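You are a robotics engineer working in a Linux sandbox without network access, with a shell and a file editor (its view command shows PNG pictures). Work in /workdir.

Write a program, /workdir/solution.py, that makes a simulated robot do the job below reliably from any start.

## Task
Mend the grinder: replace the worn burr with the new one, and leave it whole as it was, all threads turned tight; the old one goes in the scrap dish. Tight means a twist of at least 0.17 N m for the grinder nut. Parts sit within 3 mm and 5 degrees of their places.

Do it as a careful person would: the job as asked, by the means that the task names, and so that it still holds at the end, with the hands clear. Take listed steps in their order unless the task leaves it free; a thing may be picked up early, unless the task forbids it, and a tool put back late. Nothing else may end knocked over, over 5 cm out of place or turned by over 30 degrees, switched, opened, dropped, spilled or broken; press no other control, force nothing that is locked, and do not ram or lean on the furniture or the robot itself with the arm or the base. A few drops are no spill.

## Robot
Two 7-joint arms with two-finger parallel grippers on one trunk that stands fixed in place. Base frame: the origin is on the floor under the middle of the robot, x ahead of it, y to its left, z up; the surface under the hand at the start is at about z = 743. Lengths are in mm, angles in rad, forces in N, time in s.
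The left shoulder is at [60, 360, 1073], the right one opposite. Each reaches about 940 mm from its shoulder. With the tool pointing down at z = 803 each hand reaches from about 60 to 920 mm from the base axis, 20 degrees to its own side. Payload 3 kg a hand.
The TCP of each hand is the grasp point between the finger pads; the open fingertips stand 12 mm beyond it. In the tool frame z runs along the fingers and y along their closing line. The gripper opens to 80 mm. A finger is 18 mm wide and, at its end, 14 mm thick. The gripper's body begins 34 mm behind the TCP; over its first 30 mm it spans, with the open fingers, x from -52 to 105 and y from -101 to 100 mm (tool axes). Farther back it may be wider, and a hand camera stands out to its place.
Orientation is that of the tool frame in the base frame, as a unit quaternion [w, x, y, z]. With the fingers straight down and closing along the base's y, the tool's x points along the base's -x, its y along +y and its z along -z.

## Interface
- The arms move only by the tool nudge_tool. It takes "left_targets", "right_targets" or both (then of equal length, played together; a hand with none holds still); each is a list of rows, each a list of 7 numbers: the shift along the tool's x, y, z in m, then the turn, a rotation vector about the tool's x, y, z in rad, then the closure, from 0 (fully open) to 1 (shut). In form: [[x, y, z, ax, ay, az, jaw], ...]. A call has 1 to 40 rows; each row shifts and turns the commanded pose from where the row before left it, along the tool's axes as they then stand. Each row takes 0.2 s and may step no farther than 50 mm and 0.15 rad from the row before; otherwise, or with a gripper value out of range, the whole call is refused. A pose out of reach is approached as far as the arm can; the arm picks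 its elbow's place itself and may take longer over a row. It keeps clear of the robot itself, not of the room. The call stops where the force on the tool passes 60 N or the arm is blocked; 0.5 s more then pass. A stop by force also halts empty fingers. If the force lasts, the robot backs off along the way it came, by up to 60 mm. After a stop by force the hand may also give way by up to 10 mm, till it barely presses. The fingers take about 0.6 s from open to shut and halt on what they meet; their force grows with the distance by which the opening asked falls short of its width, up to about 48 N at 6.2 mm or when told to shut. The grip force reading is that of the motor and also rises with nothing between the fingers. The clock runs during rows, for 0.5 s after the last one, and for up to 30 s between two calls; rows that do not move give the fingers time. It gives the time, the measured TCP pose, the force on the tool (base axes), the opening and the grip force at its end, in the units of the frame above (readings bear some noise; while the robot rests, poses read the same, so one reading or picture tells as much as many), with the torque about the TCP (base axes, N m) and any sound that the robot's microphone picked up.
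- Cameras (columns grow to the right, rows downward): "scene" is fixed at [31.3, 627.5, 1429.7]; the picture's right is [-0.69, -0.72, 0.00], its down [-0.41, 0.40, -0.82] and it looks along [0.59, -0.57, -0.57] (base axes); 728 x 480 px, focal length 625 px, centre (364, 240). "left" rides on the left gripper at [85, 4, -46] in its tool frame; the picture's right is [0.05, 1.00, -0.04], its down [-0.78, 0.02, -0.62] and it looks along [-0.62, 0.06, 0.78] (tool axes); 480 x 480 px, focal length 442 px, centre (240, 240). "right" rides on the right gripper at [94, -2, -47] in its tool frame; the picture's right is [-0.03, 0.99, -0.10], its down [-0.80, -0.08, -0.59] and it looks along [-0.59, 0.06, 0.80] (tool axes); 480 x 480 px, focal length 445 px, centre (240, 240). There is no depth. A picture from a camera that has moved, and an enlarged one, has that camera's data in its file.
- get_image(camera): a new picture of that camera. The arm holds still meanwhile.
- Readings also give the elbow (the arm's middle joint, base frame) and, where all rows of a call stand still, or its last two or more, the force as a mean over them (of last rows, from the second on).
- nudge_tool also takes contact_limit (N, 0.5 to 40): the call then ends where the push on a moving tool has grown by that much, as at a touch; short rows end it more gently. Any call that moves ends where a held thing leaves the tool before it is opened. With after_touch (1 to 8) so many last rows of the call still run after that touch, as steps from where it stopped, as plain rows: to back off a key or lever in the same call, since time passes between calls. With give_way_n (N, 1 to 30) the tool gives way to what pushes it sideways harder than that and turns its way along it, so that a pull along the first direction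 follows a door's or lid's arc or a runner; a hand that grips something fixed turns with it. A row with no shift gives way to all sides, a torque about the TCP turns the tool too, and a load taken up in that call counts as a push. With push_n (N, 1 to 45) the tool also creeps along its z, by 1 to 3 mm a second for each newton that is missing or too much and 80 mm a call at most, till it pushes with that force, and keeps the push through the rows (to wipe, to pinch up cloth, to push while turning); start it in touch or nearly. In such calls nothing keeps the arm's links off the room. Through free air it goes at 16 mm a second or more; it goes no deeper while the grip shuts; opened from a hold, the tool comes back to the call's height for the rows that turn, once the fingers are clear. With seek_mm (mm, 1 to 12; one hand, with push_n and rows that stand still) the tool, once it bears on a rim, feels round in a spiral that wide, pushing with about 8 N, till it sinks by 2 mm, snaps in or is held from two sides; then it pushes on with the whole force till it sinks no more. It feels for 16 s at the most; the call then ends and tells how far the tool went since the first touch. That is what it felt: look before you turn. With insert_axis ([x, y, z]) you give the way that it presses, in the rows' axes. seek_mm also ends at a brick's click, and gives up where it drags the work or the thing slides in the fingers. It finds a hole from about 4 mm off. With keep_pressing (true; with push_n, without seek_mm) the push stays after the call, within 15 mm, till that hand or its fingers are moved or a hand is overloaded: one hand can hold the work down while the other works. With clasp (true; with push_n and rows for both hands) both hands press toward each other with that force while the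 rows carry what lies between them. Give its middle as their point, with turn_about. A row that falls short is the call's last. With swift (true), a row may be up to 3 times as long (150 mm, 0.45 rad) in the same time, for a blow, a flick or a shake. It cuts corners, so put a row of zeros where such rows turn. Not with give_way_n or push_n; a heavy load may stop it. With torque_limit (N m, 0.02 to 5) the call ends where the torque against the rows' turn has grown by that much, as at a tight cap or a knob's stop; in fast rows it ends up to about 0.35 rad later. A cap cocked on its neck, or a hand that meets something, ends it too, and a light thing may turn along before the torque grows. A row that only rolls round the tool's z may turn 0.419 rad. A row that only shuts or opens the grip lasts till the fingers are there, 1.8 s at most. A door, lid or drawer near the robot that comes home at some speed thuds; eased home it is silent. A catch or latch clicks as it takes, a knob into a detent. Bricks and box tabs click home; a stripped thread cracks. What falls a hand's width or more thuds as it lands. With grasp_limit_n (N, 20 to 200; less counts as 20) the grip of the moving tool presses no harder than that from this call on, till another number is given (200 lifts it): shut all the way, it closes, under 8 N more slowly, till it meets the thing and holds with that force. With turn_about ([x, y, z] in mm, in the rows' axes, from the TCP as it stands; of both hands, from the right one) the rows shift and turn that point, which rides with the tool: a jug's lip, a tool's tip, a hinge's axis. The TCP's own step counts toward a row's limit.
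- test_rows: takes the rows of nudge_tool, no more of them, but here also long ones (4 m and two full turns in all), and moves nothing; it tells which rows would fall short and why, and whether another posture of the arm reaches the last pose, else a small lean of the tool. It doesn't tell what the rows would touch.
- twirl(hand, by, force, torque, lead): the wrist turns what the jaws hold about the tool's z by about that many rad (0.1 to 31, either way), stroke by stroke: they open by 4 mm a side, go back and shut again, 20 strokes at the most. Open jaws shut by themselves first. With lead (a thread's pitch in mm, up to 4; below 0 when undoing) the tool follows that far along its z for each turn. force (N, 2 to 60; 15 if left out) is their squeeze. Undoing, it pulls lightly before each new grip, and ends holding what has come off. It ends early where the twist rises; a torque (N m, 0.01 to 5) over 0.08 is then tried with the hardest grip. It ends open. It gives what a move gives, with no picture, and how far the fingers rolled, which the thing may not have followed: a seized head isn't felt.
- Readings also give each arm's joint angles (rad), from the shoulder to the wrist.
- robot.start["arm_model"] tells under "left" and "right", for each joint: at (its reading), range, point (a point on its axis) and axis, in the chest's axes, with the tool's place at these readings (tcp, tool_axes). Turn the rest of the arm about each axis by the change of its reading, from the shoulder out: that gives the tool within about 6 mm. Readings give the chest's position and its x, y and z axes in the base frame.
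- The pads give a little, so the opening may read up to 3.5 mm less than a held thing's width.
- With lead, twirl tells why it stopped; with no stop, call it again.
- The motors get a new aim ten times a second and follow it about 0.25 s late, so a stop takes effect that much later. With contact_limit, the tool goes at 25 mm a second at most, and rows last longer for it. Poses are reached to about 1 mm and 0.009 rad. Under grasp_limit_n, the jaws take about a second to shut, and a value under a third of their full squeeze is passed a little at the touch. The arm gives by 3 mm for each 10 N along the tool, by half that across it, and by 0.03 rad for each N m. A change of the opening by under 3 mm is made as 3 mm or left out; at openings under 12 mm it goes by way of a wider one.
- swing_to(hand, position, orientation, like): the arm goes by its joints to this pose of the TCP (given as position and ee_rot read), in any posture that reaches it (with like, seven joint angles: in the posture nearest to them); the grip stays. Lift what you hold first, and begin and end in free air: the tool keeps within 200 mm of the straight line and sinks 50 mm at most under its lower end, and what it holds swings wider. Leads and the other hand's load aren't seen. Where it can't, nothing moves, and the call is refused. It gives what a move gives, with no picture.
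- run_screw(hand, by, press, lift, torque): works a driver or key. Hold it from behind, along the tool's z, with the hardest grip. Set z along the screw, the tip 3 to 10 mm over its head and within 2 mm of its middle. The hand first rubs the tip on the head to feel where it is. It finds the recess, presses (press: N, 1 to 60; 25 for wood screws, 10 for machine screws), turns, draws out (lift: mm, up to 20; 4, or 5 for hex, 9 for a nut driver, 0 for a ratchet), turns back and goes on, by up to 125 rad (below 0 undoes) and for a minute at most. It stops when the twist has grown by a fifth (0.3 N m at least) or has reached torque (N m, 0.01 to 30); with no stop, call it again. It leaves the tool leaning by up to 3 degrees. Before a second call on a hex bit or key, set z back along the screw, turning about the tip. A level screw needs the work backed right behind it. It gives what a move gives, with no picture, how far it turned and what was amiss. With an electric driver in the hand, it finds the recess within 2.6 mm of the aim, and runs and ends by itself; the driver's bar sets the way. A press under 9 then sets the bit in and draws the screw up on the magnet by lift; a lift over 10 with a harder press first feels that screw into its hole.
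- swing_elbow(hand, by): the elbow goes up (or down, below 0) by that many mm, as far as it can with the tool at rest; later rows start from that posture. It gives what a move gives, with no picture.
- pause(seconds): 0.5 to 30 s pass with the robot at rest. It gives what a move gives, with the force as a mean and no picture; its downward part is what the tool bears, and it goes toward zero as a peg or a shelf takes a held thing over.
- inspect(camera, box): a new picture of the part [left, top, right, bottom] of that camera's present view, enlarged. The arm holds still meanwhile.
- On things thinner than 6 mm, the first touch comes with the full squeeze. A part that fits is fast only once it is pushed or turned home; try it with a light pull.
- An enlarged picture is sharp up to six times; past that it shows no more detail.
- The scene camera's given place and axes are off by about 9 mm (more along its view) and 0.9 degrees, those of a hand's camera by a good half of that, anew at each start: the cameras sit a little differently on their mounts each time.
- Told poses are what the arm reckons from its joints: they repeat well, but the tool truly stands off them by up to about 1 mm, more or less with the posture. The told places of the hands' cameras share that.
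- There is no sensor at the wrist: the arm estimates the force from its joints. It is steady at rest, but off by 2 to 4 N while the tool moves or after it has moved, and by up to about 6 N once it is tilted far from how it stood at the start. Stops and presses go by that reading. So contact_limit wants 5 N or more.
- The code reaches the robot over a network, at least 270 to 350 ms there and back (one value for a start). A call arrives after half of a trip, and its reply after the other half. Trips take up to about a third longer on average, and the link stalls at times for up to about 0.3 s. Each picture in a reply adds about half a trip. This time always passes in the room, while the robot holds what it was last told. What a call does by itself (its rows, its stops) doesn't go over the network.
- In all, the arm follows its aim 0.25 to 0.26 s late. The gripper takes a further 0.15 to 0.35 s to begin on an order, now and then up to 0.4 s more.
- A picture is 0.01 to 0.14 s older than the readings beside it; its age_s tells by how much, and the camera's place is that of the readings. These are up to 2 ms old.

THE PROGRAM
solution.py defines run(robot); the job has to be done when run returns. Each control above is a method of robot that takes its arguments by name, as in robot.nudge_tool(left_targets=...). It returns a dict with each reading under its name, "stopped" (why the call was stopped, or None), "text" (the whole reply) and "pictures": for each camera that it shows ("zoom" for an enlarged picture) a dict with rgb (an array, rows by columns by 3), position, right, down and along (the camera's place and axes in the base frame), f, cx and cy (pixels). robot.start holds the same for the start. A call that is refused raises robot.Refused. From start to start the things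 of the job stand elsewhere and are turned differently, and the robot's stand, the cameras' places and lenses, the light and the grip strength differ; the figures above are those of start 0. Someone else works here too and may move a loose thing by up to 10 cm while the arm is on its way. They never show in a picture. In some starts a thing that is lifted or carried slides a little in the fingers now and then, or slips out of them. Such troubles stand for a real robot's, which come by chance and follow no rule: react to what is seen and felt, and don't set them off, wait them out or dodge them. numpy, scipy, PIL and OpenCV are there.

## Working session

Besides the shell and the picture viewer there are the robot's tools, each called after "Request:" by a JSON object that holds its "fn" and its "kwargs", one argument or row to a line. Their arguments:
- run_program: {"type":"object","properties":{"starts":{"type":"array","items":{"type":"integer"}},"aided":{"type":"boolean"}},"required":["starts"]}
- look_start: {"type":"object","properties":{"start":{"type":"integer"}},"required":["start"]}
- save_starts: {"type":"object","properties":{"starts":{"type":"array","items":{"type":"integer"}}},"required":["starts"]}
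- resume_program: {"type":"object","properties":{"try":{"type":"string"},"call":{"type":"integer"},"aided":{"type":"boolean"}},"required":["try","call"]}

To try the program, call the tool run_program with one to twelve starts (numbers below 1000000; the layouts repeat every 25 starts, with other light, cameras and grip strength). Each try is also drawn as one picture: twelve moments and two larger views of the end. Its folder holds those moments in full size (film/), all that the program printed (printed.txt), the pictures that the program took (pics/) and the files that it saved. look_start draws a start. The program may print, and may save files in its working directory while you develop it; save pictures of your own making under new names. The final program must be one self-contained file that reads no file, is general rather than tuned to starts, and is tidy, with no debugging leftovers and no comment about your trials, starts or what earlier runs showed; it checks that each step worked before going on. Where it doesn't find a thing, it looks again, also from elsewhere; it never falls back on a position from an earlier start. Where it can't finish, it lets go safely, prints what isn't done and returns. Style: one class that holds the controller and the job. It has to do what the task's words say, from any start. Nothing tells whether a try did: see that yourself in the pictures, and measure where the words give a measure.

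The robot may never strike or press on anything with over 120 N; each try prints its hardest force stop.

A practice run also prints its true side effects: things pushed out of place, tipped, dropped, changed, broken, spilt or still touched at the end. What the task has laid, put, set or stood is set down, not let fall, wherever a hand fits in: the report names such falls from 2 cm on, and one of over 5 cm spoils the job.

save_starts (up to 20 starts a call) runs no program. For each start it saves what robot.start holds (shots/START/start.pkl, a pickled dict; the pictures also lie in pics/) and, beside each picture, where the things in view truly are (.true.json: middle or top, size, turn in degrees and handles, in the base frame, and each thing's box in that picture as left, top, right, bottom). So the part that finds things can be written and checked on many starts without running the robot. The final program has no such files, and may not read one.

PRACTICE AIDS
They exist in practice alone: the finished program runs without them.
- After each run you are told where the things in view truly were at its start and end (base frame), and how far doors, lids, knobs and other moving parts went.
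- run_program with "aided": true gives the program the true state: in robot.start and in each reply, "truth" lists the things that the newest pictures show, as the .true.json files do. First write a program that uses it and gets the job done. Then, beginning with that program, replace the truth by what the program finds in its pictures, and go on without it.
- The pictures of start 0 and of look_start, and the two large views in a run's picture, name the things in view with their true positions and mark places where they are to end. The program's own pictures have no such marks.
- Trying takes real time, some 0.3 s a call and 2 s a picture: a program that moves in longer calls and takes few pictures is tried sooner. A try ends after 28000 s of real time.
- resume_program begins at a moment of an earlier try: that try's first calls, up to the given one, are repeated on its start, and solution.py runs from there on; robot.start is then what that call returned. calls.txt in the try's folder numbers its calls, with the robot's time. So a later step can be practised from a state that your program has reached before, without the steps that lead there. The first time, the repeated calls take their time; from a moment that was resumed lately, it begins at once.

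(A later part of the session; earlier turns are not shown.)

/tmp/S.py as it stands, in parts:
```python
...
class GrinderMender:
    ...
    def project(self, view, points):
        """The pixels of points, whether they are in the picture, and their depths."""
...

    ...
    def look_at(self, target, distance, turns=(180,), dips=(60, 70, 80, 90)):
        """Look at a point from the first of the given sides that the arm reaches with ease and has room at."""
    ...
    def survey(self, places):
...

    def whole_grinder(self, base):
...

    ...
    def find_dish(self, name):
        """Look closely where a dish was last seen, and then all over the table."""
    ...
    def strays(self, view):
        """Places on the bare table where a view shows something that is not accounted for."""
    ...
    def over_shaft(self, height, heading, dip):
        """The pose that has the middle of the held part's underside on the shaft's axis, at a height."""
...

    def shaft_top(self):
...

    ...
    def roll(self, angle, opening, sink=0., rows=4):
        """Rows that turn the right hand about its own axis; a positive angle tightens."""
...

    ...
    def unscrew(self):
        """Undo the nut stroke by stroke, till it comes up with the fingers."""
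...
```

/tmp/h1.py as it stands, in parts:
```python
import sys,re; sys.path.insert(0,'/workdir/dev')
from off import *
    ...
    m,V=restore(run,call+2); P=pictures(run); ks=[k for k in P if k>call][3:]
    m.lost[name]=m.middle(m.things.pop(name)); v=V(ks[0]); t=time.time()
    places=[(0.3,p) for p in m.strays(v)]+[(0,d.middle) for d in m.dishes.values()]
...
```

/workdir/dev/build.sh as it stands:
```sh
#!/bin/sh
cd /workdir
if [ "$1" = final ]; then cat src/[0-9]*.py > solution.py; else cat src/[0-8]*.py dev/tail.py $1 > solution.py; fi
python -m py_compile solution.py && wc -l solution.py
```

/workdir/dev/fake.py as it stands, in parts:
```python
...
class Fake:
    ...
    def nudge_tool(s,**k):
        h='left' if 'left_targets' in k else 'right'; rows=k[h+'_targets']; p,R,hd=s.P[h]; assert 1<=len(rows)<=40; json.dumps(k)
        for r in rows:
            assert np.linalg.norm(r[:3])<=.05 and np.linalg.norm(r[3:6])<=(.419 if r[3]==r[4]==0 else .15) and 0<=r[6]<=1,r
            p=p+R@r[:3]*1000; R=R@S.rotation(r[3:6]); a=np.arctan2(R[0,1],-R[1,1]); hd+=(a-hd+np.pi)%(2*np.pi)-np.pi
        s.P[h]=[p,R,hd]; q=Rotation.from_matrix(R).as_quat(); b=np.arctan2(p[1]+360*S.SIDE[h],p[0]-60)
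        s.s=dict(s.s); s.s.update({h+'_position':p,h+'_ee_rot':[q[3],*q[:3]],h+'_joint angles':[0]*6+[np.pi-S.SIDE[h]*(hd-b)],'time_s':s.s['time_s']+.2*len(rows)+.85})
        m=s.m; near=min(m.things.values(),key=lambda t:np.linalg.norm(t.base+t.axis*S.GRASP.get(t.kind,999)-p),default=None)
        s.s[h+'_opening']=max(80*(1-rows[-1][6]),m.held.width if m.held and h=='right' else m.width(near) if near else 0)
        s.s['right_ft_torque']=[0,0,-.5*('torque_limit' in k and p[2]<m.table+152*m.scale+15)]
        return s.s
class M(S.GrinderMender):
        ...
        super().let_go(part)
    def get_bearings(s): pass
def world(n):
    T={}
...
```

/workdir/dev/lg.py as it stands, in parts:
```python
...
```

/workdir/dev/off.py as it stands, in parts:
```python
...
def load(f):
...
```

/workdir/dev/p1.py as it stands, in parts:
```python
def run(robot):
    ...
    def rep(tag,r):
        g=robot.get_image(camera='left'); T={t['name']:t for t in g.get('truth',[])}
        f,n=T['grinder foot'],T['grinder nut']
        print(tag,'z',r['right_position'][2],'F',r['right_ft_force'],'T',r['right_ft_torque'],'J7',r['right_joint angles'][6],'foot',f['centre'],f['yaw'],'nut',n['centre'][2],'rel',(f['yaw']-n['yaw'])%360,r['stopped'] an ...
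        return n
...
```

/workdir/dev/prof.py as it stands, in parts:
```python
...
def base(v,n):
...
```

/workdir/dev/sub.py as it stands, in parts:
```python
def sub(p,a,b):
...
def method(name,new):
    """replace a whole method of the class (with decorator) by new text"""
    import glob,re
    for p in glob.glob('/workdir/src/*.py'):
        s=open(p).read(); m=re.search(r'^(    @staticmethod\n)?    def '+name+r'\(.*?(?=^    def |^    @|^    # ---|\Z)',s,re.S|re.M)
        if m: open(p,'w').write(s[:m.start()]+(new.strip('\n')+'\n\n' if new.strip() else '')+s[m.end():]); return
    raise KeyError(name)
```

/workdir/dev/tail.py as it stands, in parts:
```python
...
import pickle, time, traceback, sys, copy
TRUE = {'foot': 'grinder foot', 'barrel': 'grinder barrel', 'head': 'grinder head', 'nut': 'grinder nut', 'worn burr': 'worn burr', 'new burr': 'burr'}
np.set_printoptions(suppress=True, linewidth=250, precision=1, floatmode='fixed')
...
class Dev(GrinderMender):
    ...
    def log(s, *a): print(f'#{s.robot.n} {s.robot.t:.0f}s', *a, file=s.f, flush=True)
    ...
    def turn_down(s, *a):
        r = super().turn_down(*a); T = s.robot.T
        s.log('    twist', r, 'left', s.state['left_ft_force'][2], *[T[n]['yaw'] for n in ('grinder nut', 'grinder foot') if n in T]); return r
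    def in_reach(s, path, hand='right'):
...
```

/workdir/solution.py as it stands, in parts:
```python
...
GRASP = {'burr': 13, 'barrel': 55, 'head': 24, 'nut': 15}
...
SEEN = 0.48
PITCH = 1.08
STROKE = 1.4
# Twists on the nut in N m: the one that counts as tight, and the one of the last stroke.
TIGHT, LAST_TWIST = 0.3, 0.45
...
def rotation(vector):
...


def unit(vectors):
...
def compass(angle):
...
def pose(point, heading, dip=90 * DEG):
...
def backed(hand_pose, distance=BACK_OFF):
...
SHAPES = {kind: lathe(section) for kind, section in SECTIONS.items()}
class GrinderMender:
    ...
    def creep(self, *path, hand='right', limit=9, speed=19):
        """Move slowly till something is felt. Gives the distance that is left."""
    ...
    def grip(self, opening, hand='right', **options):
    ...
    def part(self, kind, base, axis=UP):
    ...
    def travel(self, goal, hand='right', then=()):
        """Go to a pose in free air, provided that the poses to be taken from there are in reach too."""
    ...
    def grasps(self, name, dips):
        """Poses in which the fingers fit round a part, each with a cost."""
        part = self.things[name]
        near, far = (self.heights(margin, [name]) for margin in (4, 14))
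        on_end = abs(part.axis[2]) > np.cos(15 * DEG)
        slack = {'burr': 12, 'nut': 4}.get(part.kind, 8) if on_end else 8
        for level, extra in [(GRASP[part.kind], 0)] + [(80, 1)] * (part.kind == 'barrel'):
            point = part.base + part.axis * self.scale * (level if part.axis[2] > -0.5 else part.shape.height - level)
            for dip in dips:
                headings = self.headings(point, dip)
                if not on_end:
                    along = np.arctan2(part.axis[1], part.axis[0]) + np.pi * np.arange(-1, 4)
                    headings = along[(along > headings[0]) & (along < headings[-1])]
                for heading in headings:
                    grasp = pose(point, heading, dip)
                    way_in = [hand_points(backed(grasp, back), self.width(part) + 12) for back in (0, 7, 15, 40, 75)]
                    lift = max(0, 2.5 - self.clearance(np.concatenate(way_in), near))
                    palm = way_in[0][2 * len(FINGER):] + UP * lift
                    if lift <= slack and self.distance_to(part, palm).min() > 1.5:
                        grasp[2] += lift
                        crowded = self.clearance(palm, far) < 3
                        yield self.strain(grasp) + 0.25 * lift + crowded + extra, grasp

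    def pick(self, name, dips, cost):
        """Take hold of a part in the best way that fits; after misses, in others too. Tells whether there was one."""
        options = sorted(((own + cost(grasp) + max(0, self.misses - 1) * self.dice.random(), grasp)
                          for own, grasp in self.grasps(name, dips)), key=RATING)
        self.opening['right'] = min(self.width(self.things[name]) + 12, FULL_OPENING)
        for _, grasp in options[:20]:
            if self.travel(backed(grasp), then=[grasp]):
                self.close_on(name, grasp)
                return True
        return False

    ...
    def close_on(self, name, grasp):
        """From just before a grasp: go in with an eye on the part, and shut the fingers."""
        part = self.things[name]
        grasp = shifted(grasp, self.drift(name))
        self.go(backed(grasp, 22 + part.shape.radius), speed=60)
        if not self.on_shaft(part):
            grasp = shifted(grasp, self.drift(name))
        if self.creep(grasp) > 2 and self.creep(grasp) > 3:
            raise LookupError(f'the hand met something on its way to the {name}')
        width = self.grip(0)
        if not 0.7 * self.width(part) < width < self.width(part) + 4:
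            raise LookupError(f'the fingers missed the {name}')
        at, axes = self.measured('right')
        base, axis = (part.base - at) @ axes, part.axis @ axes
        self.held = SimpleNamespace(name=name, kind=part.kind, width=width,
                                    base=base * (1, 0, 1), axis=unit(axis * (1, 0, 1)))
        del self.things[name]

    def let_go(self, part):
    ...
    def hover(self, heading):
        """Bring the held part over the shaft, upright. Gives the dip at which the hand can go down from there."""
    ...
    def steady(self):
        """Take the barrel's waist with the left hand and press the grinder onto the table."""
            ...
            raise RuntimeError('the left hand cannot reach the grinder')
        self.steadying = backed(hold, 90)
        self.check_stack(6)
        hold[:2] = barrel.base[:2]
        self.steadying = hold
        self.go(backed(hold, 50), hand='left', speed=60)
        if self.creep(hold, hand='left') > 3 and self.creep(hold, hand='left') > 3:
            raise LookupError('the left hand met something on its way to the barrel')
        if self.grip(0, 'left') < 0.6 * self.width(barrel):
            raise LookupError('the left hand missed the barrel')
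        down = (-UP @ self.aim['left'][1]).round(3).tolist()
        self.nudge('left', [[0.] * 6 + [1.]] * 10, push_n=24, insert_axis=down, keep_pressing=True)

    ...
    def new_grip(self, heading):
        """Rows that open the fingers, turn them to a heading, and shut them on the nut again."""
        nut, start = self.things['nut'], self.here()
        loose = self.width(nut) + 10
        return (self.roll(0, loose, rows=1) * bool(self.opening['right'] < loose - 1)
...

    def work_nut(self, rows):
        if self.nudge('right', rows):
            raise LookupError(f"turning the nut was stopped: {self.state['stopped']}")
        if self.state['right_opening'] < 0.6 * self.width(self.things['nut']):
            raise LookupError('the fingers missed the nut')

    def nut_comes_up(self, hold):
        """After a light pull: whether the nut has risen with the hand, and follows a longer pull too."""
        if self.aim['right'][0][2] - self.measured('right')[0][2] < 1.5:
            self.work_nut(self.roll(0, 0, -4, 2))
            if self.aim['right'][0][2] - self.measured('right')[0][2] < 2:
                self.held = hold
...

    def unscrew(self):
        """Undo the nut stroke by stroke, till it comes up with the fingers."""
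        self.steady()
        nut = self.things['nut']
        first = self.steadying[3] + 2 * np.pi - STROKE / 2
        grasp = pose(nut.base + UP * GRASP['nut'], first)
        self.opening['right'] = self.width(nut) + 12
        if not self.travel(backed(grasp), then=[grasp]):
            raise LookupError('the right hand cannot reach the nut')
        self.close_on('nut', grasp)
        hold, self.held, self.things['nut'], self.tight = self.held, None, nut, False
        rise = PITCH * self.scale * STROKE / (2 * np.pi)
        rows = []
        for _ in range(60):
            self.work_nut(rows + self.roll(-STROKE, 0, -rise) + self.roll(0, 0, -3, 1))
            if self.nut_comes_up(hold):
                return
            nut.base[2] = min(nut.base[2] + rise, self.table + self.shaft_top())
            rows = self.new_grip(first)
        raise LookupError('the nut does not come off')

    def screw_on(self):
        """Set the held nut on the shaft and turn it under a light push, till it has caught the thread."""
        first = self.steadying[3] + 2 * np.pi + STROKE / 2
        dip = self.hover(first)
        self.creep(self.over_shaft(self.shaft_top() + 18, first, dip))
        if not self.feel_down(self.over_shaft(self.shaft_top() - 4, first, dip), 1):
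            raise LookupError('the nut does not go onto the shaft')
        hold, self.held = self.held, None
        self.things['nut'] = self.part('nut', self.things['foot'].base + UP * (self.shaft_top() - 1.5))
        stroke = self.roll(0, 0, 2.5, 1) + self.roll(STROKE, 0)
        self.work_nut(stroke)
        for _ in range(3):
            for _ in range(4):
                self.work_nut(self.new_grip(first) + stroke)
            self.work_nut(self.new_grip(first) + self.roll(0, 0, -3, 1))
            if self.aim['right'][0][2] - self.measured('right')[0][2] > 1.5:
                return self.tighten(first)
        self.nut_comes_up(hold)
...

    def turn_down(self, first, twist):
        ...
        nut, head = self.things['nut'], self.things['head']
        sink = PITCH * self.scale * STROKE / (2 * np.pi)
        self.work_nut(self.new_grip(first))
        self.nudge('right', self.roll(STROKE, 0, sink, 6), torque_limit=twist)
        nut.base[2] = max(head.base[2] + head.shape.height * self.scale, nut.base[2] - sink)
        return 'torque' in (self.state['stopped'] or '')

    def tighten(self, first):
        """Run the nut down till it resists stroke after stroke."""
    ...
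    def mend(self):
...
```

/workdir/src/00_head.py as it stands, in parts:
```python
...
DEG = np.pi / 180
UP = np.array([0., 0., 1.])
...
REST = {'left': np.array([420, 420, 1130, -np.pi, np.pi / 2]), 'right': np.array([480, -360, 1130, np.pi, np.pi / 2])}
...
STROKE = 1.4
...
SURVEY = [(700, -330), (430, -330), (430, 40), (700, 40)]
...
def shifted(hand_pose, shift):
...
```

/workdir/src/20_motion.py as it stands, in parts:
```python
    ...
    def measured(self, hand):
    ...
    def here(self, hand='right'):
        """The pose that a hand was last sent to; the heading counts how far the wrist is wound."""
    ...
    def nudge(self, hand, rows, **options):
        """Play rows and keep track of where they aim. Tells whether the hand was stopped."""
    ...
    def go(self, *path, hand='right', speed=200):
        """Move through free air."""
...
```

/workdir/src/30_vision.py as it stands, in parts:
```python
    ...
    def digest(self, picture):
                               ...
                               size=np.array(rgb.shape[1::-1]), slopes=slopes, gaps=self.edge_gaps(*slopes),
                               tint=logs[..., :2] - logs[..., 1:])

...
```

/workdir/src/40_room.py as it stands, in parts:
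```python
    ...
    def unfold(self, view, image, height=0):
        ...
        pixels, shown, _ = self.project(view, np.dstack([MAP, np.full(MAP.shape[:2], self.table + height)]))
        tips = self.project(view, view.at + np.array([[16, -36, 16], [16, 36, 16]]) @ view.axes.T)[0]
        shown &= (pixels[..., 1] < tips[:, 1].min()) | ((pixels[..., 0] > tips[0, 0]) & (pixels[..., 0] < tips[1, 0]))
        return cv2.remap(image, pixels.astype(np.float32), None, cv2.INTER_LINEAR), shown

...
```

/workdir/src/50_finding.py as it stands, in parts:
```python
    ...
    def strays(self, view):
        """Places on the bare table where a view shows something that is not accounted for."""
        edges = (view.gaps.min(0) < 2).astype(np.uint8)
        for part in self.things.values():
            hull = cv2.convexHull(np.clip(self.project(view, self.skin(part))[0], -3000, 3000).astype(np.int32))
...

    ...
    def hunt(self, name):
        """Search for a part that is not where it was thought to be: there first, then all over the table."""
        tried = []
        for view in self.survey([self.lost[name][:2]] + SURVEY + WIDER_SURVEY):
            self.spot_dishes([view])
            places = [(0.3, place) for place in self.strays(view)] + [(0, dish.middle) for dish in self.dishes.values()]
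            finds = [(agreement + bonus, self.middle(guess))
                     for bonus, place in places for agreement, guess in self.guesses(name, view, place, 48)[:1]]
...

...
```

```bash
cd /workdir && cat > /tmp/e4.py <<'EOF'
import sys; sys.path.insert(0,'/workdir/dev')
from sub import *
sub('40',"""        tips = self.project(view, view.at + np.array([[16, -36, 16], [16, 36, 16]]) @ view.axes.T)[0]
""","""        gap = view.opening / 2 - 4
        tips = self.project(view, view.at + np.array([[16, -gap, 16], [16, gap, 16]]) @ view.axes.T)[0]
""")
sub('30',"tint=logs[..., :2] - logs[..., 1:])","tint=logs[..., :2] - logs[..., 1:], opening=self.state['right_opening'])")
sub('50',"edges = (view.gaps.min(0) < 2).astype(np.uint8)\n        for part","edges = (np.sqrt((view.slopes ** 2).sum((0, 3))) > 0.07).astype(np.uint8)\n        for part")
sub('50',"""            places = [(0.3, place) for place in self.strays(view)] + [(0, dish.middle) for dish in self.dishes.values()]
""","""            places = [(0.35 - np.linalg.norm((place - last)[:2]) / 2000, place) for place in self.strays(view)]
            places += [(0, dish.middle) for dish in self.dishes.values()]
""")
sub('50',"""        tried = []
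        for view in self.survey([self.lost[name][:2]] + SURVEY""","""        last, tried = self.lost[name], []
        for view in self.survey([last[:2]] + SURVEY""")
EOF
python /tmp/e4.py; sed -i 's/v=V(ks\[0\]);/v=V(ks[0]); v.opening=40;/' /tmp/h1.py; python /tmp/h1.py; python dev/lg.py 026_start16 1375 1400 | grep -v twist | cut -c1-160 | head -30
```

```text
026_start9 nut [ 699.65 -340.25] [(0.3, [745, -392], [(0.49, [742, -389])]), (0, [567, 34], []), (0, [770, 23], [])] 1
026_start16 nut [731.14 -27.7 ] [(0, [518, 13], []), (0, [743, 130], [])] 1
026_start19 nut [ 670.34 -249.39] [(0.3, [617, -230], [(0.63, [616, -230])]), (0, [466, 115], []), (0, [646, -18], [])] 1
026_start20 head [ 550.42 -310.54] [(0.3, [628, -356], [(0.82, [626, -362])]), (0, [410, 67], []), (0, [680, 127], [])] 1
026_start18 barrel [ 555.69 -587.85] [(0.3, [619, -571], [(0.62, [610, -570])]), (0, [390, 65], []), (0, [543, 61], [])] 2
026_start23 head [ 519.62 -279.21] [(0.3, [315, -140], []), (0.3, [549, -234], [(0.76, [549, -236])]), (0, [418, 106], []), (0, [630, 58], [])] 1
026_start24 nut [ 670.14 -220.17] [(0.3, [659, -271], [(0.51, [657, -274])]), (0, [434, 29], []), (0, [638, 84], [(0.31, [684, 57])])] 1
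#1376 3572s spot True 0.73 nut [580 -160 744.1] tilt 0 err [-0 -0 -0.9] truetilt 0
#1379 3578s pick nut -> True
#1381 3584s TRUE nut [731, -28, 927] tilt 0 yaw 41
#1382 3584s spot True 0.68 foot [731.1 -27.7 813.2] tilt 0 err [1.1 0.3 -0.8] truetilt 0 | head [730.9 -28 860.8] tilt 0 err [-0.1 -1 -0.2] truetilt 0
#1383 3586s TRUE nut [732, -29, 915] tilt 0 yaw 41
#1384 3588s TRUE nut [733, -29, 897] tilt 1 yaw 41
#1386 3595s TRUE nut [774, 11, 745] tilt 0 yaw 38
#1386 3595s . screw_on>work_nut r 11 [732.3 -28.6 165.1] [236 90] e [0.6 -0.3 1.3] F [-0.8 -1.4 3.9] Tz -0.03 op 0 heard: thud
#1386 3595s !! screw_on LookupError('the fingers missed the nut')
#1386 3595s !! put_on nut LookupError('the fingers missed the nut')
#1393 3609s recover ->
#1393 3609s == put_on nut
#1394 3609s spot True 0.7 foot [730.5 -27.9 813.2] tilt 0 err [-0.5 0.1 -0.8] truetilt 0 | nut [730.4 -27.8 896] tilt 0 err [-43.6 -38.8 151] truetilt 0
#1395 3609s spot True 0.82 foot [730.4 -28 813.2] tilt 0 err [-0.6 0 -0.8] truetilt 0 | head [730.4 -27.8 861.1] tilt 0 err [-0.6 -0.8 0.1] truetilt 0
#1395 3609s find_stack ->
```

```bash
cd /workdir && python dev/lg.py 026_start16 1377 1386 -v | cut -c1-150; for s in 15 20; do n=$(grep "put_on nut LookupError('the fingers missed" runs/026_start$s/log.txt | head -1 | sed 's/#\([0-9]*\).*/\1/'); echo "-- $s"; python dev/lg.py 026_start$s $((n-5)) $n -v | grep -v '!!' | cut -c1-150; done
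```

```text
#1377 3575s . close_on>go r 4 [580.1 -160.7 47.2] [201 90] e [0.2 -0.7 -1.1] F [-1.8 -0.9 0.1] Tz -0.04 op 35
#1378 3577s . close_on>creep r 7 [579.2 -160 14.2] [201 90] e [-0.8 0.1 -0.3] F [-0.3 0.3 1.7] Tz 0.05 op 35
#1379 3578s . grip>grip r 1 [579.2 -160.2 14.1] [201 90] e [-0.8 -0.1 -0.4] F [-0.6 0 2.2] Tz 0.02 op 21.4
#1379 3578s pick nut -> True
#1381 3584s TRUE nut [731, -28, 927] tilt 0 yaw 41
#1381 3584s . travel>go r 20 [730.4 -27.7 195.7] [316 90] e [0.2 0.1 1] F [-0.9 -0.4 -0.6] Tz -0.15 op 21.4
#1382 3584s spot True 0.68 foot [731.1 -27.7 813.2] tilt 0 err [1.1 0.3 -0.8] truetilt 0 | head [730.9 -28 860.8] tilt 0 err [-0.1 -1 -0.2] truetilt 0
#1383 3586s TRUE nut [732, -29, 915] tilt 0 yaw 41
#1383 3586s . screw_on>creep r 3 [732.2 -28.8 183.8] [316 90] e [0.5 -0.5 -1] F [-1.8 -1.2 0.9] Tz -0.1 op 21.4
#1384 3588s TRUE nut [733, -29, 897] tilt 1 yaw 41
#1384 3588s . feel_down>creep r 5 [732.6 -28.8 165.7] [316 90] e [0.9 -0.5 2.9] F [-2 -1.1 6.3] Tz 0.11 op 21.4
#1385 3590s . screw_on>work_nut r 5 [733.6 -29 166.1] [236 90] e [1.9 -0.7 5.8] F [-2 -0.7 9.9] Tz -0.03 op 21.4
#1386 3595s TRUE nut [774, 11, 745] tilt 0 yaw 38
#1386 3595s . screw_on>work_nut r 11 [732.3 -28.6 165.1] [236 90] e [0.6 -0.3 1.3] F [-0.8 -1.4 3.9] Tz -0.03 op 0 heard: thud
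#1386 3595s !! screw_on LookupError('the fingers missed the nut')
#1386 3595s !! put_on nut LookupError('the fingers missed the nut')
-- 15
#1483 3694s . travel>go r 16 [611.2 -188.6 89.4] [197 90] e [0.6 0.1 -0.7] F [-1.8 1.2 0] Tz 0.03 op 35.4
#1484 3694s spot True 0.84 nut [610.6 -188.9 746.7] tilt 0 err [1.6 0.1 -1.3] truetilt 0
#1485 3696s TRUE nut [652, -159, 748] tilt 0 yaw 179
#1485 3696s . close_on>go r 4 [610.7 -189.2 48.2] [197 90] e [0.1 -0.3 -0.7] F [-2.9 -0.3 -0.1] Tz 0.06 op 35.4
#1486 3698s . close_on>creep r 7 [611.1 -189 16] [197 90] e [0.5 -0.1 0.9] F [-0.9 1.8 1.9] Tz 0.26 op 35.4
#1487 3700s . grip>grip r 1 [610.8 -188.9 15.5] [197 90] e [0.2 -0 0.4] F [0 1 1.7] Tz 0.17 op 0
-- 20
#1550 4048s . unscrew>work_nut r 11 [604.6 -81.4 171.7] [299 90] e [1.1 -0.4 -2.7] F [3.3 0 -4.8] Tz -0.27 op 21.3 stops so far: 1
#1551 4053s . unscrew>work_nut r 11 [604.4 -81.6 172] [299 90] e [0.9 -0.6 -2.6] F [4.9 0.9 -5] Tz -0.37 op 21.3 stops so far: 1
#1552 4058s . unscrew>work_nut r 11 [604.1 -81.3 172] [299 90] e [0.6 -0.3 -2.8] F [3.6 2.9 -5.4] Tz -0.45 op 21.3 stops so far: 1
#1553 4063s . unscrew>work_nut r 11 [604.6 -80.8 172.5] [299 90] e [1.1 0.2 -2.5] F [3.3 0 -3] Tz -0.27 op 21.3 stops so far: 1
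#1554 4068s . unscrew>work_nut r 11 [604.4 -80.8 172.6] [299 90] e [0.9 0.2 -2.6] F [5.1 1.3 -5.3] Tz -0.24 op 21.3 stops so far: 1
#1555 4073s . unscrew>work_nut r 11 [603.6 -81.3 175.6] [299 90] e [0.1 -0.3 0.2] F [0 2 2.2] Tz -0.17 op 0 stops so far: 1
```

```bash
cd /workdir && cat > dev/nutz.py <<'EOF'
import sys,re,numpy as np
for run in sys.argv[1:]:
    L=[l for l in open(f'/workdir/runs/{run}/log.txt') if ' . ' in l]; out=[]
    g=lambda l:[np.array(x.split(),float) for x in re.findall(r'\[(.*?)\]',l)[:4]]
    for i,l in enumerate(L):
        if 'feel_down' in l and 'screw_on>work_nut' in L[i+1]:
            a,b,c=g(l),g(L[i+1]),g(L[i+2]); out.append(f"{a[0][2]:.1f}/{b[0][2]:.1f}/{c[0][2]:.1f} F{np.hypot(*b[3][:2]-g(L[i-1])[3][:2]):.0f},{np.hypot(*c[3][:2]-g(L[i-1])[3][:2]):.0f}")
    print(run[9:],*out,sep=' | ')
EOF
python dev/nutz.py 026_start{3,9,12,15,16,18,19,20,22,23,24}; python dev/lg.py 026_start20 1555 1600 | grep "TRUE nut\|confirm\|!!" | cut -c1-150 | head -6
```

```text
3 | 175.6/175.3/176.6 F7,5 | 175.3/175.1/176.7 F2,1 | 176.3/176.0/177.2 F3,2 | 175.2/174.9/177.6 F2,3
9 | 167.0/166.8/169.4 F2,1
12 | 173.5/173.3/175.2 F3,3 | 174.0/173.8/174.7 F2,2 | 173.1/172.9/174.3 F3,5 | 173.5/173.3/174.8 F3,3 | 173.2/172.9/174.2 F3,3 | 173.5/173.2/174.6 F2,2 | 172.9/172.7/174.8 F2,3
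15 | 174.1/171.2/175.5 F3,4 | 172.5/172.4/174.9 F3,2 | 171.6/171.5/175.3 F3,2 | 173.7/171.6/175.4 F2,2 | 174.5/171.6/175.3 F3,5 | 173.6/172.0/176.4 F3,2 | 172.4/172.3/175.4 F3,2
16 | 164.2/163.9/165.7 F3,4 | 165.1/164.9/166.2 F3,1 | 165.7/164.7/167.3 F3,3 | 164.4/164.1/166.9 F2,0 | 164.0/163.8/165.0 F4,4 | 165.7/166.1/165.1 F1,1
18 | 176.4/175.9/177.4 F1,4 | 177.5/177.2/177.2 F1,4 | 177.0/176.7/176.5 F6,2 | 176.7/176.4/177.5 F1,3 | 176.5/176.3/177.0 F3,0 | 176.5/176.3/177.0 F2,3
19 | 172.2/171.8/172.0 F6,4 | 171.1/170.9/171.9 F3,4 | 172.0/171.7/172.7 F2,2
20 | 170.4/170.1/170.9 F2,4 | 169.3/169.0/170.1 F2,1 | 168.5/168.2/170.8 F0,0 | 169.3/169.0/170.9 F0,5 | 169.1/168.6/170.8 F2,1 | 169.1/168.8/171.1 F4,5 | 169.0/168.6/170.0 F0,0
22 | 166.4/166.4/169.3 F4,4 | 166.1/165.9/168.0 F2,0 | 165.8/165.7/168.6 F5,3 | 166.2/166.0/169.1 F2,1
23 | 167.4/167.1/170.5 F5,4 | 167.7/167.6/169.4 F2,2 | 167.1/166.9/169.4 F5,7 | 167.8/167.5/169.9 F5,2 | 167.7/167.5/170.2 F2,3 | 166.9/166.6/170.1 F1,0 | 168.4/168.1/169.7 F1,3
24 | 171.4/171.2/170.5 F6,6 | 169.3/169.2/170.9 F2,2 | 171.9/169.5/171.6 F6,3 | 170.1/169.7/171.0 F4,2 | 169.4/169.2/171.2 F3,4 | 169.6/169.4/171.2 F1,2 | 169.6/169.3/171.7 F3,6
#1555 4073s !! unscrew LookupError('the fingers missed the nut')
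#1555 4073s !! put_on nut LookupError('the fingers missed the nut')
#1573 4106s confirm nut -> nut [605.4 -81.7 901.4] tilt 0 err [0.4 0.3 0.4] truetilt 0
```

```bash
cd /workdir && cat > dev/nutz.py <<'EOF'
import sys,re,numpy as np
for run in sys.argv[1:]:
    A=open(f'/workdir/runs/{run}/log.txt').read(); sc=float(re.search(r'END scale (\S+)',A)[1]); L=[l for l in A.split('\n') if ' . ' in l]; out=[]
    g=lambda l:[np.array(x.split(),float) for x in re.findall(r'\[(.*?)\]',l)[:4]]
    for i,l in enumerate(L):
        if 'grip>grip r' in l: z=g(l)[0][2]
        if 'feel_down' in l and 'screw_on>work_nut' in L[i+1]:
            a,b=g(l),g(L[i+1]); r=160.8*sc+z; out.append(f"{r-a[0][2]:.1f}/{r-b[0][2]:.1f}({b[3][2]:.0f})")
    print(run[9:],f'{sc:.3f}',*out)
EOF
python dev/nutz.py 026_start{3,9,12,15,16,18,19,20,22,23,24}
```

```text
3 1.017 3.5/3.8(5) 3.7/3.9(3) 2.9/3.2(6) 3.2/3.5(6)
9 0.971 4.1/4.3(4)
12 1.003 3.0/3.2(7) 2.1/2.3(4) 3.1/3.3(4) 2.9/3.1(6) 3.0/3.3(6) 3.1/3.4(6) 3.0/3.2(7)
15 1.005 2.0/4.9(-1) 4.5/4.6(3) 4.9/5.0(4) 2.8/4.9(1) 2.3/5.2(-1) 3.4/5.0(0) 5.3/5.4(4)
16 0.949 2.6/2.9(7) 2.5/2.7(4) 1.9/2.9(1) 2.8/3.1(5) 3.1/3.3(7) 1.1/0.7(10)
18 1.019 2.2/2.7(6) 2.3/2.6(6) 2.2/2.5(12) 2.3/2.6(6) 2.5/2.7(6) 2.3/2.5(7)
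19 0.988 2.4/2.8(7) 2.4/2.6(5) 2.5/2.8(4)
20 0.977 1.5/1.8(8) 3.1/3.4(6) 2.9/3.2(3) 3.1/3.4(3) 2.9/3.4(7) 2.8/3.1(8) 3.0/3.4(4)
22 0.965 3.7/3.7(6) 3.4/3.6(7) 3.9/4.0(7) 3.3/3.5(5)
23 0.973 3.7/4.0(6) 3.4/3.5(6) 3.4/3.6(7) 3.4/3.7(6) 3.5/3.7(10) 3.8/4.1(5) 3.4/3.7(7)
24 0.982 3.2/3.4(5) 3.1/3.2(7) 0.9/3.3(0) 3.1/3.5(6) 3.0/3.2(7) 3.1/3.3(5) 3.0/3.3(6)
```

```bash
cd /workdir && cat > dev/x_seek.py <<'EOF'

def by_truth(m):
    T = m.robot.T; f = T['grinder foot']
    m.scale = f['size'][2] / 160.8; m.table = f['centre'][2] - f['size'][2] / 2
    m.things = {p.kind: p for p in m.whole_grinder(np.array([*f['centre'][:2], m.table]))}
def RESUME(m):
    by_truth(m); T = m.robot.T; m.spot = lambda *a, **k: True; m.look = lambda: None
    m.go(REST['left'], hand='left'); m.things['nut'].base[2] += 1.5; m.unscrew()
    m.things['foot'].base[:2] = T['grinder foot']['centre'][:2]
    first = m.steadying[3] + 2 * np.pi + STROKE / 2; dip = 90 * DEG
    for off in [(0, 0), (1.5, 0), (0, 2.5), (-2.5, 0), (0, -3.5), (3.5, 0), (0, 0), (-2, -2)]:
        p = m.over_shaft(m.shaft_top(), first, dip)
        m.go(shifted(m.here(), UP * 10), shifted(p, [*off, 10]), shifted(p, [*off, 3]), speed=30); f0 = np.array(m.state['right_ft_force']); t0 = m.state['time_s']
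        m.nudge('right', m.roll(0, 0, rows=3), push_n=8, seek_mm=5)
        txt = [l for l in m.state['text'].split('\n') if not l.startswith(('left_', 'right_', 'time_s', 'chest'))]
        m.log('RES', off, round(m.state['time_s'] - t0), m.measured('right')[0] - p[:3], m.state['right_ft_force'] - f0, np.subtract(T['grinder nut']['centre'], T['grinder foot']['centre']), T['grinder foot']['tilt'], *txt)
        m.aim['right'] = m.measured('right')
        m.nudge('right', m.roll(0, 0, -10, 2)); m.log('RES    after lift', m.measured('right')[0] - m.aim['right'][0], m.state['left_ft_force'][2])
        m.aim['right'] = m.measured('right')
EOF
dev/build.sh dev/x_seek.py
```

```text
1424 solution.py
```

Request:
{"fn": "run_program", "kwargs": {
  "starts": [16,18],
  "aided": true
}}

```text
start 16: the program ran to its end; ended at 283 s after 63 calls; force stops 0; side effects: mill barrel is still touched; mill nut is still touched; picture: runs/028_start16/film.png
truly, at the start (base frame, mm): grinder foot middle [714.0, -8.0, 814.0], turned -96.0 degrees; burr middle [504.0, 39.0, 750.0], turned -7.0 degrees; grinder barrel middle [714.0, -8.0, 802.0], turned -96.0 degrees; grinder head middle [714.0, -8.0, 861.0], turned -96.0 degrees; grinder nut middle [714.0, -8.0, 890.0], turned -144.0 degrees; mill scrap top [744.0, 132.0, 741.0], turned -77.0 degrees; spares dish middle [520.0, 14.0, 743.0], turned -130.0 degrees
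truly, at the end (base frame, mm): grinder foot middle [715.0, -11.0, 814.0], turned -98.0 degrees; burr middle [504.0, 39.0, 750.0], turned -7.0 degrees; grinder barrel middle [716.0, -11.0, 803.0], turned -98.0 degrees; grinder head middle [715.0, -11.0, 861.0], turned -98.0 degrees; grinder nut middle [714.0, -11.0, 895.0], turned -116.0 degrees; mill scrap top [744.0, 132.0, 741.0], turned -77.0 degrees; scrap dish middle [744.0, 132.0, 743.0], turned -77.0 degrees; spares dish middle [520.0, 14.0, 743.0], turned -130.0 degrees; grinder leaflet middle [986.0, 38.0, 874.0], turned -82.0 degrees

start 18: the program ran to its end; ended at 289 s after 65 calls; force stops 1, the hardest at 60 N; side effects: mill barrel is still touched; mill nut is still touched; picture: runs/028_start18/film.png
truly, at the start (base frame, mm): grinder foot middle [505.0, -95.0, 820.0], turned -114.0 degrees; burr middle [375.0, 54.0, 751.0], turned -157.0 degrees; grinder barrel middle [505.0, -95.0, 808.0], turned -114.0 degrees; grinder head middle [505.0, -95.0, 871.0], turned -114.0 degrees; grinder nut middle [505.0, -95.0, 901.0], turned -143.0 degrees; scrap dish middle [545.0, 61.0, 744.0], turned -24.0 degrees; box leaflet middle [784.0, -504.0, 875.0], turned -98.0 degrees
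truly, at the end (base frame, mm): grinder foot middle [504.0, -102.0, 822.0], turned -107.0 degrees; burr middle [375.0, 54.0, 751.0], turned -157.0 degrees; grinder barrel middle [505.0, -101.0, 810.0], turned -116.0 degrees; grinder head middle [504.0, -103.0, 874.0], turned -82.0 degrees; grinder nut middle [504.0, -105.0, 909.0], turned 147.0 degrees; scrap dish middle [545.0, 61.0, 744.0], turned -24.0 degrees; spares dish middle [392.0, 65.0, 744.0], turned -128.0 degrees; grinder leaflet middle [847.0, -74.0, 875.0], turned -98.0 degrees
```

```bash
cd /workdir; for s in 16 18; do grep "RES \|Error" runs/028_start$s/log.txt | cut -d' ' -f4- | awk '{$1=$1};1' | cut -c1-250; done
```

```text
(0, 0) 18 [ 0.2 -0.5 -1.0] [-0.8 0.6 9.4] [ 0.0 0.0 81.0] 0 right joints allow a turn about the tool's z of: [4.189, -2.094] the right tool went since the first touch: [0.1, -0.6, -0.2]
after lift [-0.6 -0.6 -5.5] 23.3
(1.5, 0) 5 [-0.1 -1.6 -0.9] [ 1.7 3.6 -2.8] [ 0.0 0.0 81.0] 0 right joints allow a turn about the tool's z of: [4.189, -2.094] the right tool went since the first touch: [-1.2, -0.8, 0.2] stopped in row 3 (right hand): it sank and bears again, or is 
after lift [-1.0 -0.9 -9.7] 25.6
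(0, 2.5) 18 [-1.1 -2.2 0.5] [ 4.6 8.6 26.7] [-1.0 -1.0 81.0] 1 right joints allow a turn about the tool's z of: [4.014, -2.094] the right tool went since the first touch: [-1.5, -2.0, 0.2]
after lift [-0.8 -1.2 -9.6] 25.1
(-2.5, 0) 18 [1.3 2.0 0.8] [-16.6 -13.6 21.7] [ 0.0 1.0 81.0] 1 right joints allow a turn about the tool's z of: [4.189, -2.094] the right tool went since the first touch: [2.1, 3.5, 0.2]
after lift [ 0.0 0.7 -10.2] 25.6
(0, -3.5) 18 [ 1.4 -1.1 0.6] [-12.1 6.2 26.5] [ 0.0 0.0 81.0] 0 right joints allow a turn about the tool's z of: [4.189, -2.094] the right tool went since the first touch: [0.9, -1.1, 0.0]
after lift [-0.1 -1.1 -9.8] 24.6
(3.5, 0) 6 [ 0.3 -2.3 0.5] [12.5 0.3 1.1] [-1.0 -1.0 81.0] 1 right joints allow a turn about the tool's z of: [4.189, -2.094] the right tool went since the first touch: [-3.4, -0.9, -0.2] stopped in row 3 (right hand): it sank and bears again, or is 
after lift [-0.5 -0.8 -9.7] 22.3
(0, 0) 18 [ 0.0 -3.6 0.6] [-0.9 13.2 37.3] [ 0.0 -1.0 81.0] 1 right joints allow a turn about the tool's z of: [4.189, -2.094] the right tool went since the first touch: [-1.1, -3.1, 0.0]
after lift [-0.1 -1.5 -9.6] 25.2
(-2, -2) 7 [-0.2 -2.1 0.3] [-3.1 -2.2 3.2] [ 0.0 0.0 81.0] 0 right joints allow a turn about the tool's z of: [4.189, -2.094] the right tool went since the first touch: [0.0, 0.2, 0.0] stopped in row 3 (right hand): it sank and bears again, or is hel
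after lift [-0.8 -0.7 -9.6] 24.4
(0, 0) 8 [-0.0 -0.4 -2.1] [1.5 1.0 1.0] [ 0.0 0.0 88.0] 0 right joints allow a turn about the tool's z of: [3.491, -2.967] the right tool went since the first touch: [-0.5, -0.3, 0.1] stopped in row 3 (right hand): it sank and bears again, or is held
after lift [-1.4 -0.2 0.3] 22.2
(1.5, 0) 7 [ 0.2 -0.6 -1.9] [ 0.5 4.2 -0.1] [ 0.0 0.0 88.0] 0 right joints allow a turn about the tool's z of: [3.491, -2.967] the right tool went since the first touch: [-1.0, -0.7, 0.1] stopped in row 3 (right hand): it sank and bears again, or is 
after lift [-1.2 -0.9 0.3] 22.4
(0, 2.5) 3 [ 0.4 0.2 -1.9] [-0.3 0.0 -4.2] [ 1.0 0.0 88.0] 0 right joints allow a turn about the tool's z of: [3.491, -2.793] the right tool went since the first touch: [-0.2, -2.5, -2.6] stops so far: 1, the hardest at 60 N stopped in row 3 (left ha
after lift [ 0.4 -0.5 1.3] -5.8
(-2.5, 0) 17 [ 5.0 -0.2 -1.1] [-8.7 1.7 10.9] [ 2.0 0.0 87.0] 2 right joints allow a turn about the tool's z of: [3.491, -2.793] the right tool went since the first touch: [6.7, -1.1, -1.9] stops so far: 1, the hardest at 60 N
after lift [ 1.5 -1.6 -2.9] -5.3
(0, -3.5) 18 [ 5.2 -2.7 -1.6] [-7.2 2.6 6.1] [ 1.0 0.0 88.0] 1 right joints allow a turn about the tool's z of: [3.491, -2.793] the right tool went since the first touch: [4.0, 0.6, 0.4] stops so far: 1, the hardest at 60 N
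after lift [-0.7 -0.9 -8.9] -0.4
(3.5, 0) 18 [ 5.0 -5.6 -1.4] [-2.1 11.6 26.8] [-1.0 -2.0 87.0] 1 right joints allow a turn about the tool's z of: [3.491, -2.269] the right tool went since the first touch: [-1.5, -6.0, 0.2] stops so far: 1, the hardest at 60 N
after lift [-0.2 -5.5 -5.3] -3.3
(0, 0) 17 [4.1 2.7 0.8] [-6.3 -5.8 6.5] [ 1.0 2.0 87.0] 1 right joints allow a turn about the tool's z of: [3.491, -2.967] the right tool went since the first touch: [4.0, 3.1, -2.2] stops so far: 1, the hardest at 60 N
after lift [ 0.1 0.2 -9.3] 0.4
(-2, -2) 18 [ 1.1 -6.9 1.0] [-2.6 9.6 21.3] [-1.0 -4.0 88.0] 2 right joints allow a turn about the tool's z of: [3.491, -2.269] the right tool went since the first touch: [0.0, -6.8, 1.0] stops so far: 1, the hardest at 60 N
after lift [-2.1 -2.2 -9.1] 0.8
```

```bash
cd /workdir; cat > /tmp/y.py <<'EOF'
import re,sys
for s in (3,9,12,15,16,18,19,20,22,23,24):
    L=open(f'/workdir/runs/026_start{s}/log.txt').read().split('\n'); out=[]; last=None; n=0; done=False; k=0
    for l in L:
        if 'screw_on>work_nut' in l: k+=1
        if 'twist' in l and len(l.split())>7:
            w=l.split(); rel=(float(w[6])-float(w[7]))%360; n+=1
            if last is not None and abs(rel-last)<3 and not done: out.append(f'{rel:.0f}({k}+{n})'); done=True
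            last=rel
        if '== put_on' in l: last=None; n=0; k=0; done=False
    print(s,*out)
EOF
python /tmp/y.py
```

```text
3 353(6+30) 31(6+30) 99(6+29) 174(6+29)
9 330(6+23)
12 333(6+33) 347(6+31) 55(6+31) 129(6+30) 163(6+30) 248(6+32) 275(6+31)
15 34(6+24) 25(6+24) 59(6+25) 136(6+25) 163(6+24) 180(6+24) 247(6+25)
16 349(6+32) 38(6+31) 31(6+31) 58(6+32) 126(6+32)
18 345(6+30) 333(6+30) 348(6+31) 55(6+30) 73(6+29) 149(6+30)
19 301(6+32) 322(6+31) 355(6+30)
20 16(6+28) 93(6+30) 151(6+30) 188(6+29) 268(6+30) 345(6+31) 82(6+30)
22 18(6+27) 78(6+28) 148(6+28) 158(6+28)
23 341(6+27) 323(6+29) 27(6+28) 52(6+29) 82(6+29) 124(6+28) 170(6+27)
24 326(6+31) 40(6+32) 107(6+31) 185(6+32) 332(6+30) 1(6+30) 38(6+30)
```

```bash
cd /workdir && cat > /tmp/e5.py <<'EOF'
import sys,re,glob; sys.path.insert(0,'/workdir/dev')
from sub import *
method('width','''
    def width(self, kind):
        return 2 * SHAPES[kind].radius * self.scale
''')
for p in glob.glob('src/*.py'):
    s=open(p).read()
    s=s.replace("self.width(self.things['nut'])","self.width('nut')").replace("self.width(nut)","self.width('nut')").replace("self.width(barrel)","self.width('barrel')").replace("self.width(part)","self.width(part.kind)").replace("self.width(self.things[name])","self.width(self.things[name].kind)")
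    open(p,'w').write(s)
method('work_nut','''
    def work_nut(self, rows):
        if self.nudge('right', rows):
            raise LookupError(f"turning the nut was stopped: {self.state['stopped']}")
        if self.state['right_opening'] < 0.6 * self.width('nut'):
            raise LookupError('the fingers missed the nut')

    def lag(self):
        """How far the right hand is held below its aim."""
        return self.aim['right'][0][2] - self.measured('right')[0][2]
''')
method('nut_comes_up','')
method('unscrew','''
    def unscrew(self):
        """Undo the nut stroke by stroke, till it comes up with a light pull."""
        self.steady()
        nut = self.things['nut']
        first = self.steadying[3] + 2 * np.pi - STROKE / 2
        grasp = pose(nut.base + UP * GRASP['nut'], first)
        self.opening['right'] = self.width('nut') + 12
        if not self.travel(backed(grasp), then=[grasp]):
            raise LookupError('the right hand cannot reach the nut')
        self.close_on('nut', grasp)
        self.tight, rows = False, []
        highest = self.table + self.shaft_top() - NUT_CHAMFER
        for _ in range(60):
            self.work_nut(rows + self.roll(-STROKE, 0, -LEAD) + self.roll(0, 0, -3, 1))
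            if self.lag() < 1.5:
                self.work_nut(self.roll(0, 0, -4, 2))
                if self.lag() < 2:
                    nut.base = np.r_[self.measured('right')[0][:2], highest + 7]
                    return self.hold('nut')
            nut.base[2] = min(nut.base[2] + LEAD, highest)
            rows = self.new_grip(first)
        raise LookupError('the nut does not come off')
''')
method('screw_on','''
    def screw_on(self):
        """Turn the held nut onto the shaft under a light push. It is let go only once a pull shows that it has caught."""
        first = self.steadying[3] + 2 * np.pi + STROKE / 2
        tip = self.over_shaft(self.shaft_top(), first, self.hover(first))
        for offset in [0 * UP, *1.6 * compass(np.array([0, 180, 60, 240, 120, 300]) * DEG)]:
            self.creep(shifted(tip, offset + UP * 12))
            self.creep(shifted(tip, offset - UP * 4), limit=8)
            self.work_nut(self.roll(0, 0, 2.5, 1) + self.roll(STROKE, 0, 1))
            self.work_nut(self.roll(0, 0, self.lag() - 3.5, 2))
            if self.lag() > 1.7:
                base = np.r_[self.things['foot'].base[:2], self.table + self.shaft_top() - NUT_CHAMFER]
                self.things['nut'], self.held = self.part('nut', base), None
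                return self.tighten(first)
            self.creep(shifted(self.here(), UP * 6))
        raise LookupError('the nut does not catch the thread')
''')
sub('70',"""        sink = PITCH * self.scale * STROKE / (2 * np.pi)
        self.work_nut(self.new_grip(first))
        self.nudge('right', self.roll(STROKE, 0, sink, 6), torque_limit=twist)
        nut.base[2] = max(head.base[2] + head.shape.height * self.scale, nut.base[2] - sink)
""","""        self.work_nut(self.new_grip(first))
        self.nudge('right', self.roll(STROKE, 0, LEAD, 5), torque_limit=twist)
        nut.base[2] = max(head.base[2] + head.shape.height * self.scale, nut.base[2] - LEAD)
""")
sub('00',"""PITCH = 1.08
STROKE = 1.4
""","""# One stroke of the wrist on the nut, how far the thread leads it in one, and how deep it sits before the thread.
STROKE, LEAD, NUT_CHAMFER = 1.4, 0.24, 3
""")
sub('60','''        width = self.grip(0)
        if not 0.7 * self.width(part.kind) < width < self.width(part.kind) + 4:
            raise LookupError(f'the fingers missed the {name}')
        at, axes = self.measured('right')
        base, axis = (part.base - at) @ axes, part.axis @ axes
        self.held = SimpleNamespace(name=name, kind=part.kind, width=width,
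                                    base=base * (1, 0, 1), axis=unit(axis * (1, 0, 1)))
        del self.things[name]
''','''        if not 0.7 * self.width(part.kind) < self.grip(0) < self.width(part.kind) + 4:
            raise LookupError(f'the fingers missed the {name}')

    def hold(self, name):
        """From now on the part rides with the hand, centred between the fingers."""
        part, (at, axes) = self.things.pop(name), self.measured('right')
        base, axis = (part.base - at) @ axes, part.axis @ axes
        self.held = SimpleNamespace(name=name, kind=part.kind, width=self.state['right_opening'],
                                    base=base * (1, 0, 1), axis=unit(axis * (1, 0, 1)))
''')
sub('60','''                self.close_on(name, grasp)
''','''                self.close_on(name, grasp)
                self.hold(name)
''')
EOF
python /tmp/e5.py; cat > dev/x_drop.py <<'EOF'

def RESUME(m):
    f = m.robot.T['grinder foot']['centre']; key = min(FEET, key=lambda k: np.hypot(FEET[k][0] - f[0], FEET[k][1] - f[1]))
    plan = list(PLAN.get(key, [])); count = {}; nudge = m.nudge
    def dropping(h, rows, **o):
        who = [f.name for f in traceback.extract_stack()]
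        if m.held and h == 'right' and 'travel' in who and len(rows) > 6:
            n = m.held.name; count[n] = count.get(n, 0) + 1
            for p in plan:
                if p[:2] == (n, count[n]):
                    k = int(p[2] * (len(rows) - 4)); jaw = 1 - (m.held.width + 7) / 80; m.log('DROP', n)
                    m.robot.nudge_tool(right_targets=rows[:k] + [r[:6] + [jaw] for r in rows[k:k + 4]])
                    for r in rows[:k + 4]:
                        at, axes = m.aim[h]; m.aim[h] = (at + 1000 * axes @ r[:3], axes @ rotation(r[3:6]))
                    return nudge(h, [[0.] * 6 + [1.]])
        return nudge(h, rows, **o)
    m.nudge = dropping; m.mend()
EOF
python - <<'EOF' >> dev/x_drop.py
import glob,json
F={}
for n in range(25):
    for f in glob.glob(f'/workdir/shots/{n}/pics/*.true.json'):
        for t in json.load(open(f))['things']:
            if t['name']=='grinder foot': F[n]=t['centre'][:2]
print('FEET =',F)
EOF
echo "PLAN = {0: [('nut', 1, .4)], 1: [('head', 1, .7)], 2: [('barrel', 1, .7)], 4: [('worn burr', 1, .4)], 5: [('new burr', 1, .4)], 7: [('barrel', 2, .3)], 8: [('head', 2, .3)], 10: [('nut', 2, .5)]}" >> dev/x_drop.py; tail -2 dev/x_drop.py | cut -c1-200; dev/build.sh dev/x_drop.py; python -m pyflakes solution.py 2>/dev/null | head
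```

```text
FEET = {0: [401.0, 61.0], 1: [500.0, -80.0], 2: [584.0, -170.0], 3: [531.0, -129.0], 4: [585.0, -84.0], 5: [433.0, 46.0], 6: [764.0, -15.0], 7: [477.0, 57.0], 8: [435.0, -60.0], 9: [658.0, -89.0], 10:
PLAN = {0: [('nut', 1, .4)], 1: [('head', 1, .7)], 2: [('barrel', 1, .7)], 4: [('worn burr', 1, .4)], 5: [('new burr', 1, .4)], 7: [('barrel', 2, .3)], 8: [('head', 2, .3)], 10: [('nut', 2, .5)]}
1418 solution.py
```

```bash
cd /workdir && python - <<'EOF'
s=open('dev/fake.py').read()
s=s.replace("""        s.s['right_ft_torque']=[0,0,-.5*('torque_limit' in k and p[2]<m.table+152*m.scale+15)]
""","""        s.s['stopped']='torque' if 'torque_limit' in k and p[2]<m.table+152.5*m.scale+15 else None
        import traceback
        if traceback.extract_stack()[-4].name=='screw_on' and rows[-1][2]<0: s.s['right_position']=p-UP*3
""")
s=s.replace("    def get_bearings(s): pass","    def get_bearings(s): pass\n    def find_dish(s,n): s.look_at(s.dishes[n].middle,340,(100,60)); return s.dishes[n]")
s=s.replace("m.width(near)","m.width(near.kind)")
open('dev/fake.py','w').write(s)
EOF
timeout 550 python dev/fake.py "[0,6,21]" 2>&1 | cut -c1-600
```

```text
0 [401.  62.] sim 404 cpu 8 P nut h142 d90 z163 s0.6 | R [ 148 -161] h190 d90 z12 s0.2 t0 | P head h180 d90 z130 s0.0 | R [  89 -282] h190 d90 z21 s0.2 t0 | P barr h60 d10 z74 s0.0 | R [239 -72] h70 d10 z52 s0.2 t0 | P worn h45 d22 z39 s0.2 | R [148  70] h270 d32 z30 s4.0 t10 | P new  h245 d50 z21 s2.8 | P barr h60 d10 z54 s0.0 | P head h180 d90 z23 s0.0 | P nut h180 d90 z15 s0.0
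6 [764. -15.] sim 407 cpu 8 P nut h220 d90 z160 s3.4 | R [ -63 -234] h190 d90 z12 s0.2 t0 | P head h180 d90 z127 s2.7 | R [-184 -205] h190 d90 z21 s0.2 t0 | P barr h45 d10 z73 s0.2 | R [-124 -385] h70 d10 z51 s0.2 t0 | P worn h30 d22 z36 s0.5 | R [-149  -17] h70 d32 z21 s0.2 t10 | P new  h60 d26 z28 s0.0 | P barr h60 d10 z53 s0.0 | P head h180 d90 z23 s0.0 | P nut h180 d90 z14 s0.0
Traceback (most recent call last):
  File "/workdir/dev/fake.py", line 57, in <module>
    m=world(n); t=time.time(); m.mend(); print(n,m.things['foot'].base[:2],f"sim {m.state['time_s']:.0f} cpu {time.time()-t:.0f}",' | '.join(m.out))
  File "/workdir/dev/fake.py", line 50, in world
    for k in ('scrap dish','spares dish'): m.dishes[k]=types.SimpleNamespace(middle=np.r_[T[k]['centre'][:2],m.table],half=np.array(T[k]['size'][:2])/2+2,angle=T[k]['yaw']*DEG)
                                                                                          ~^^^
KeyError: 'spares dish'
```

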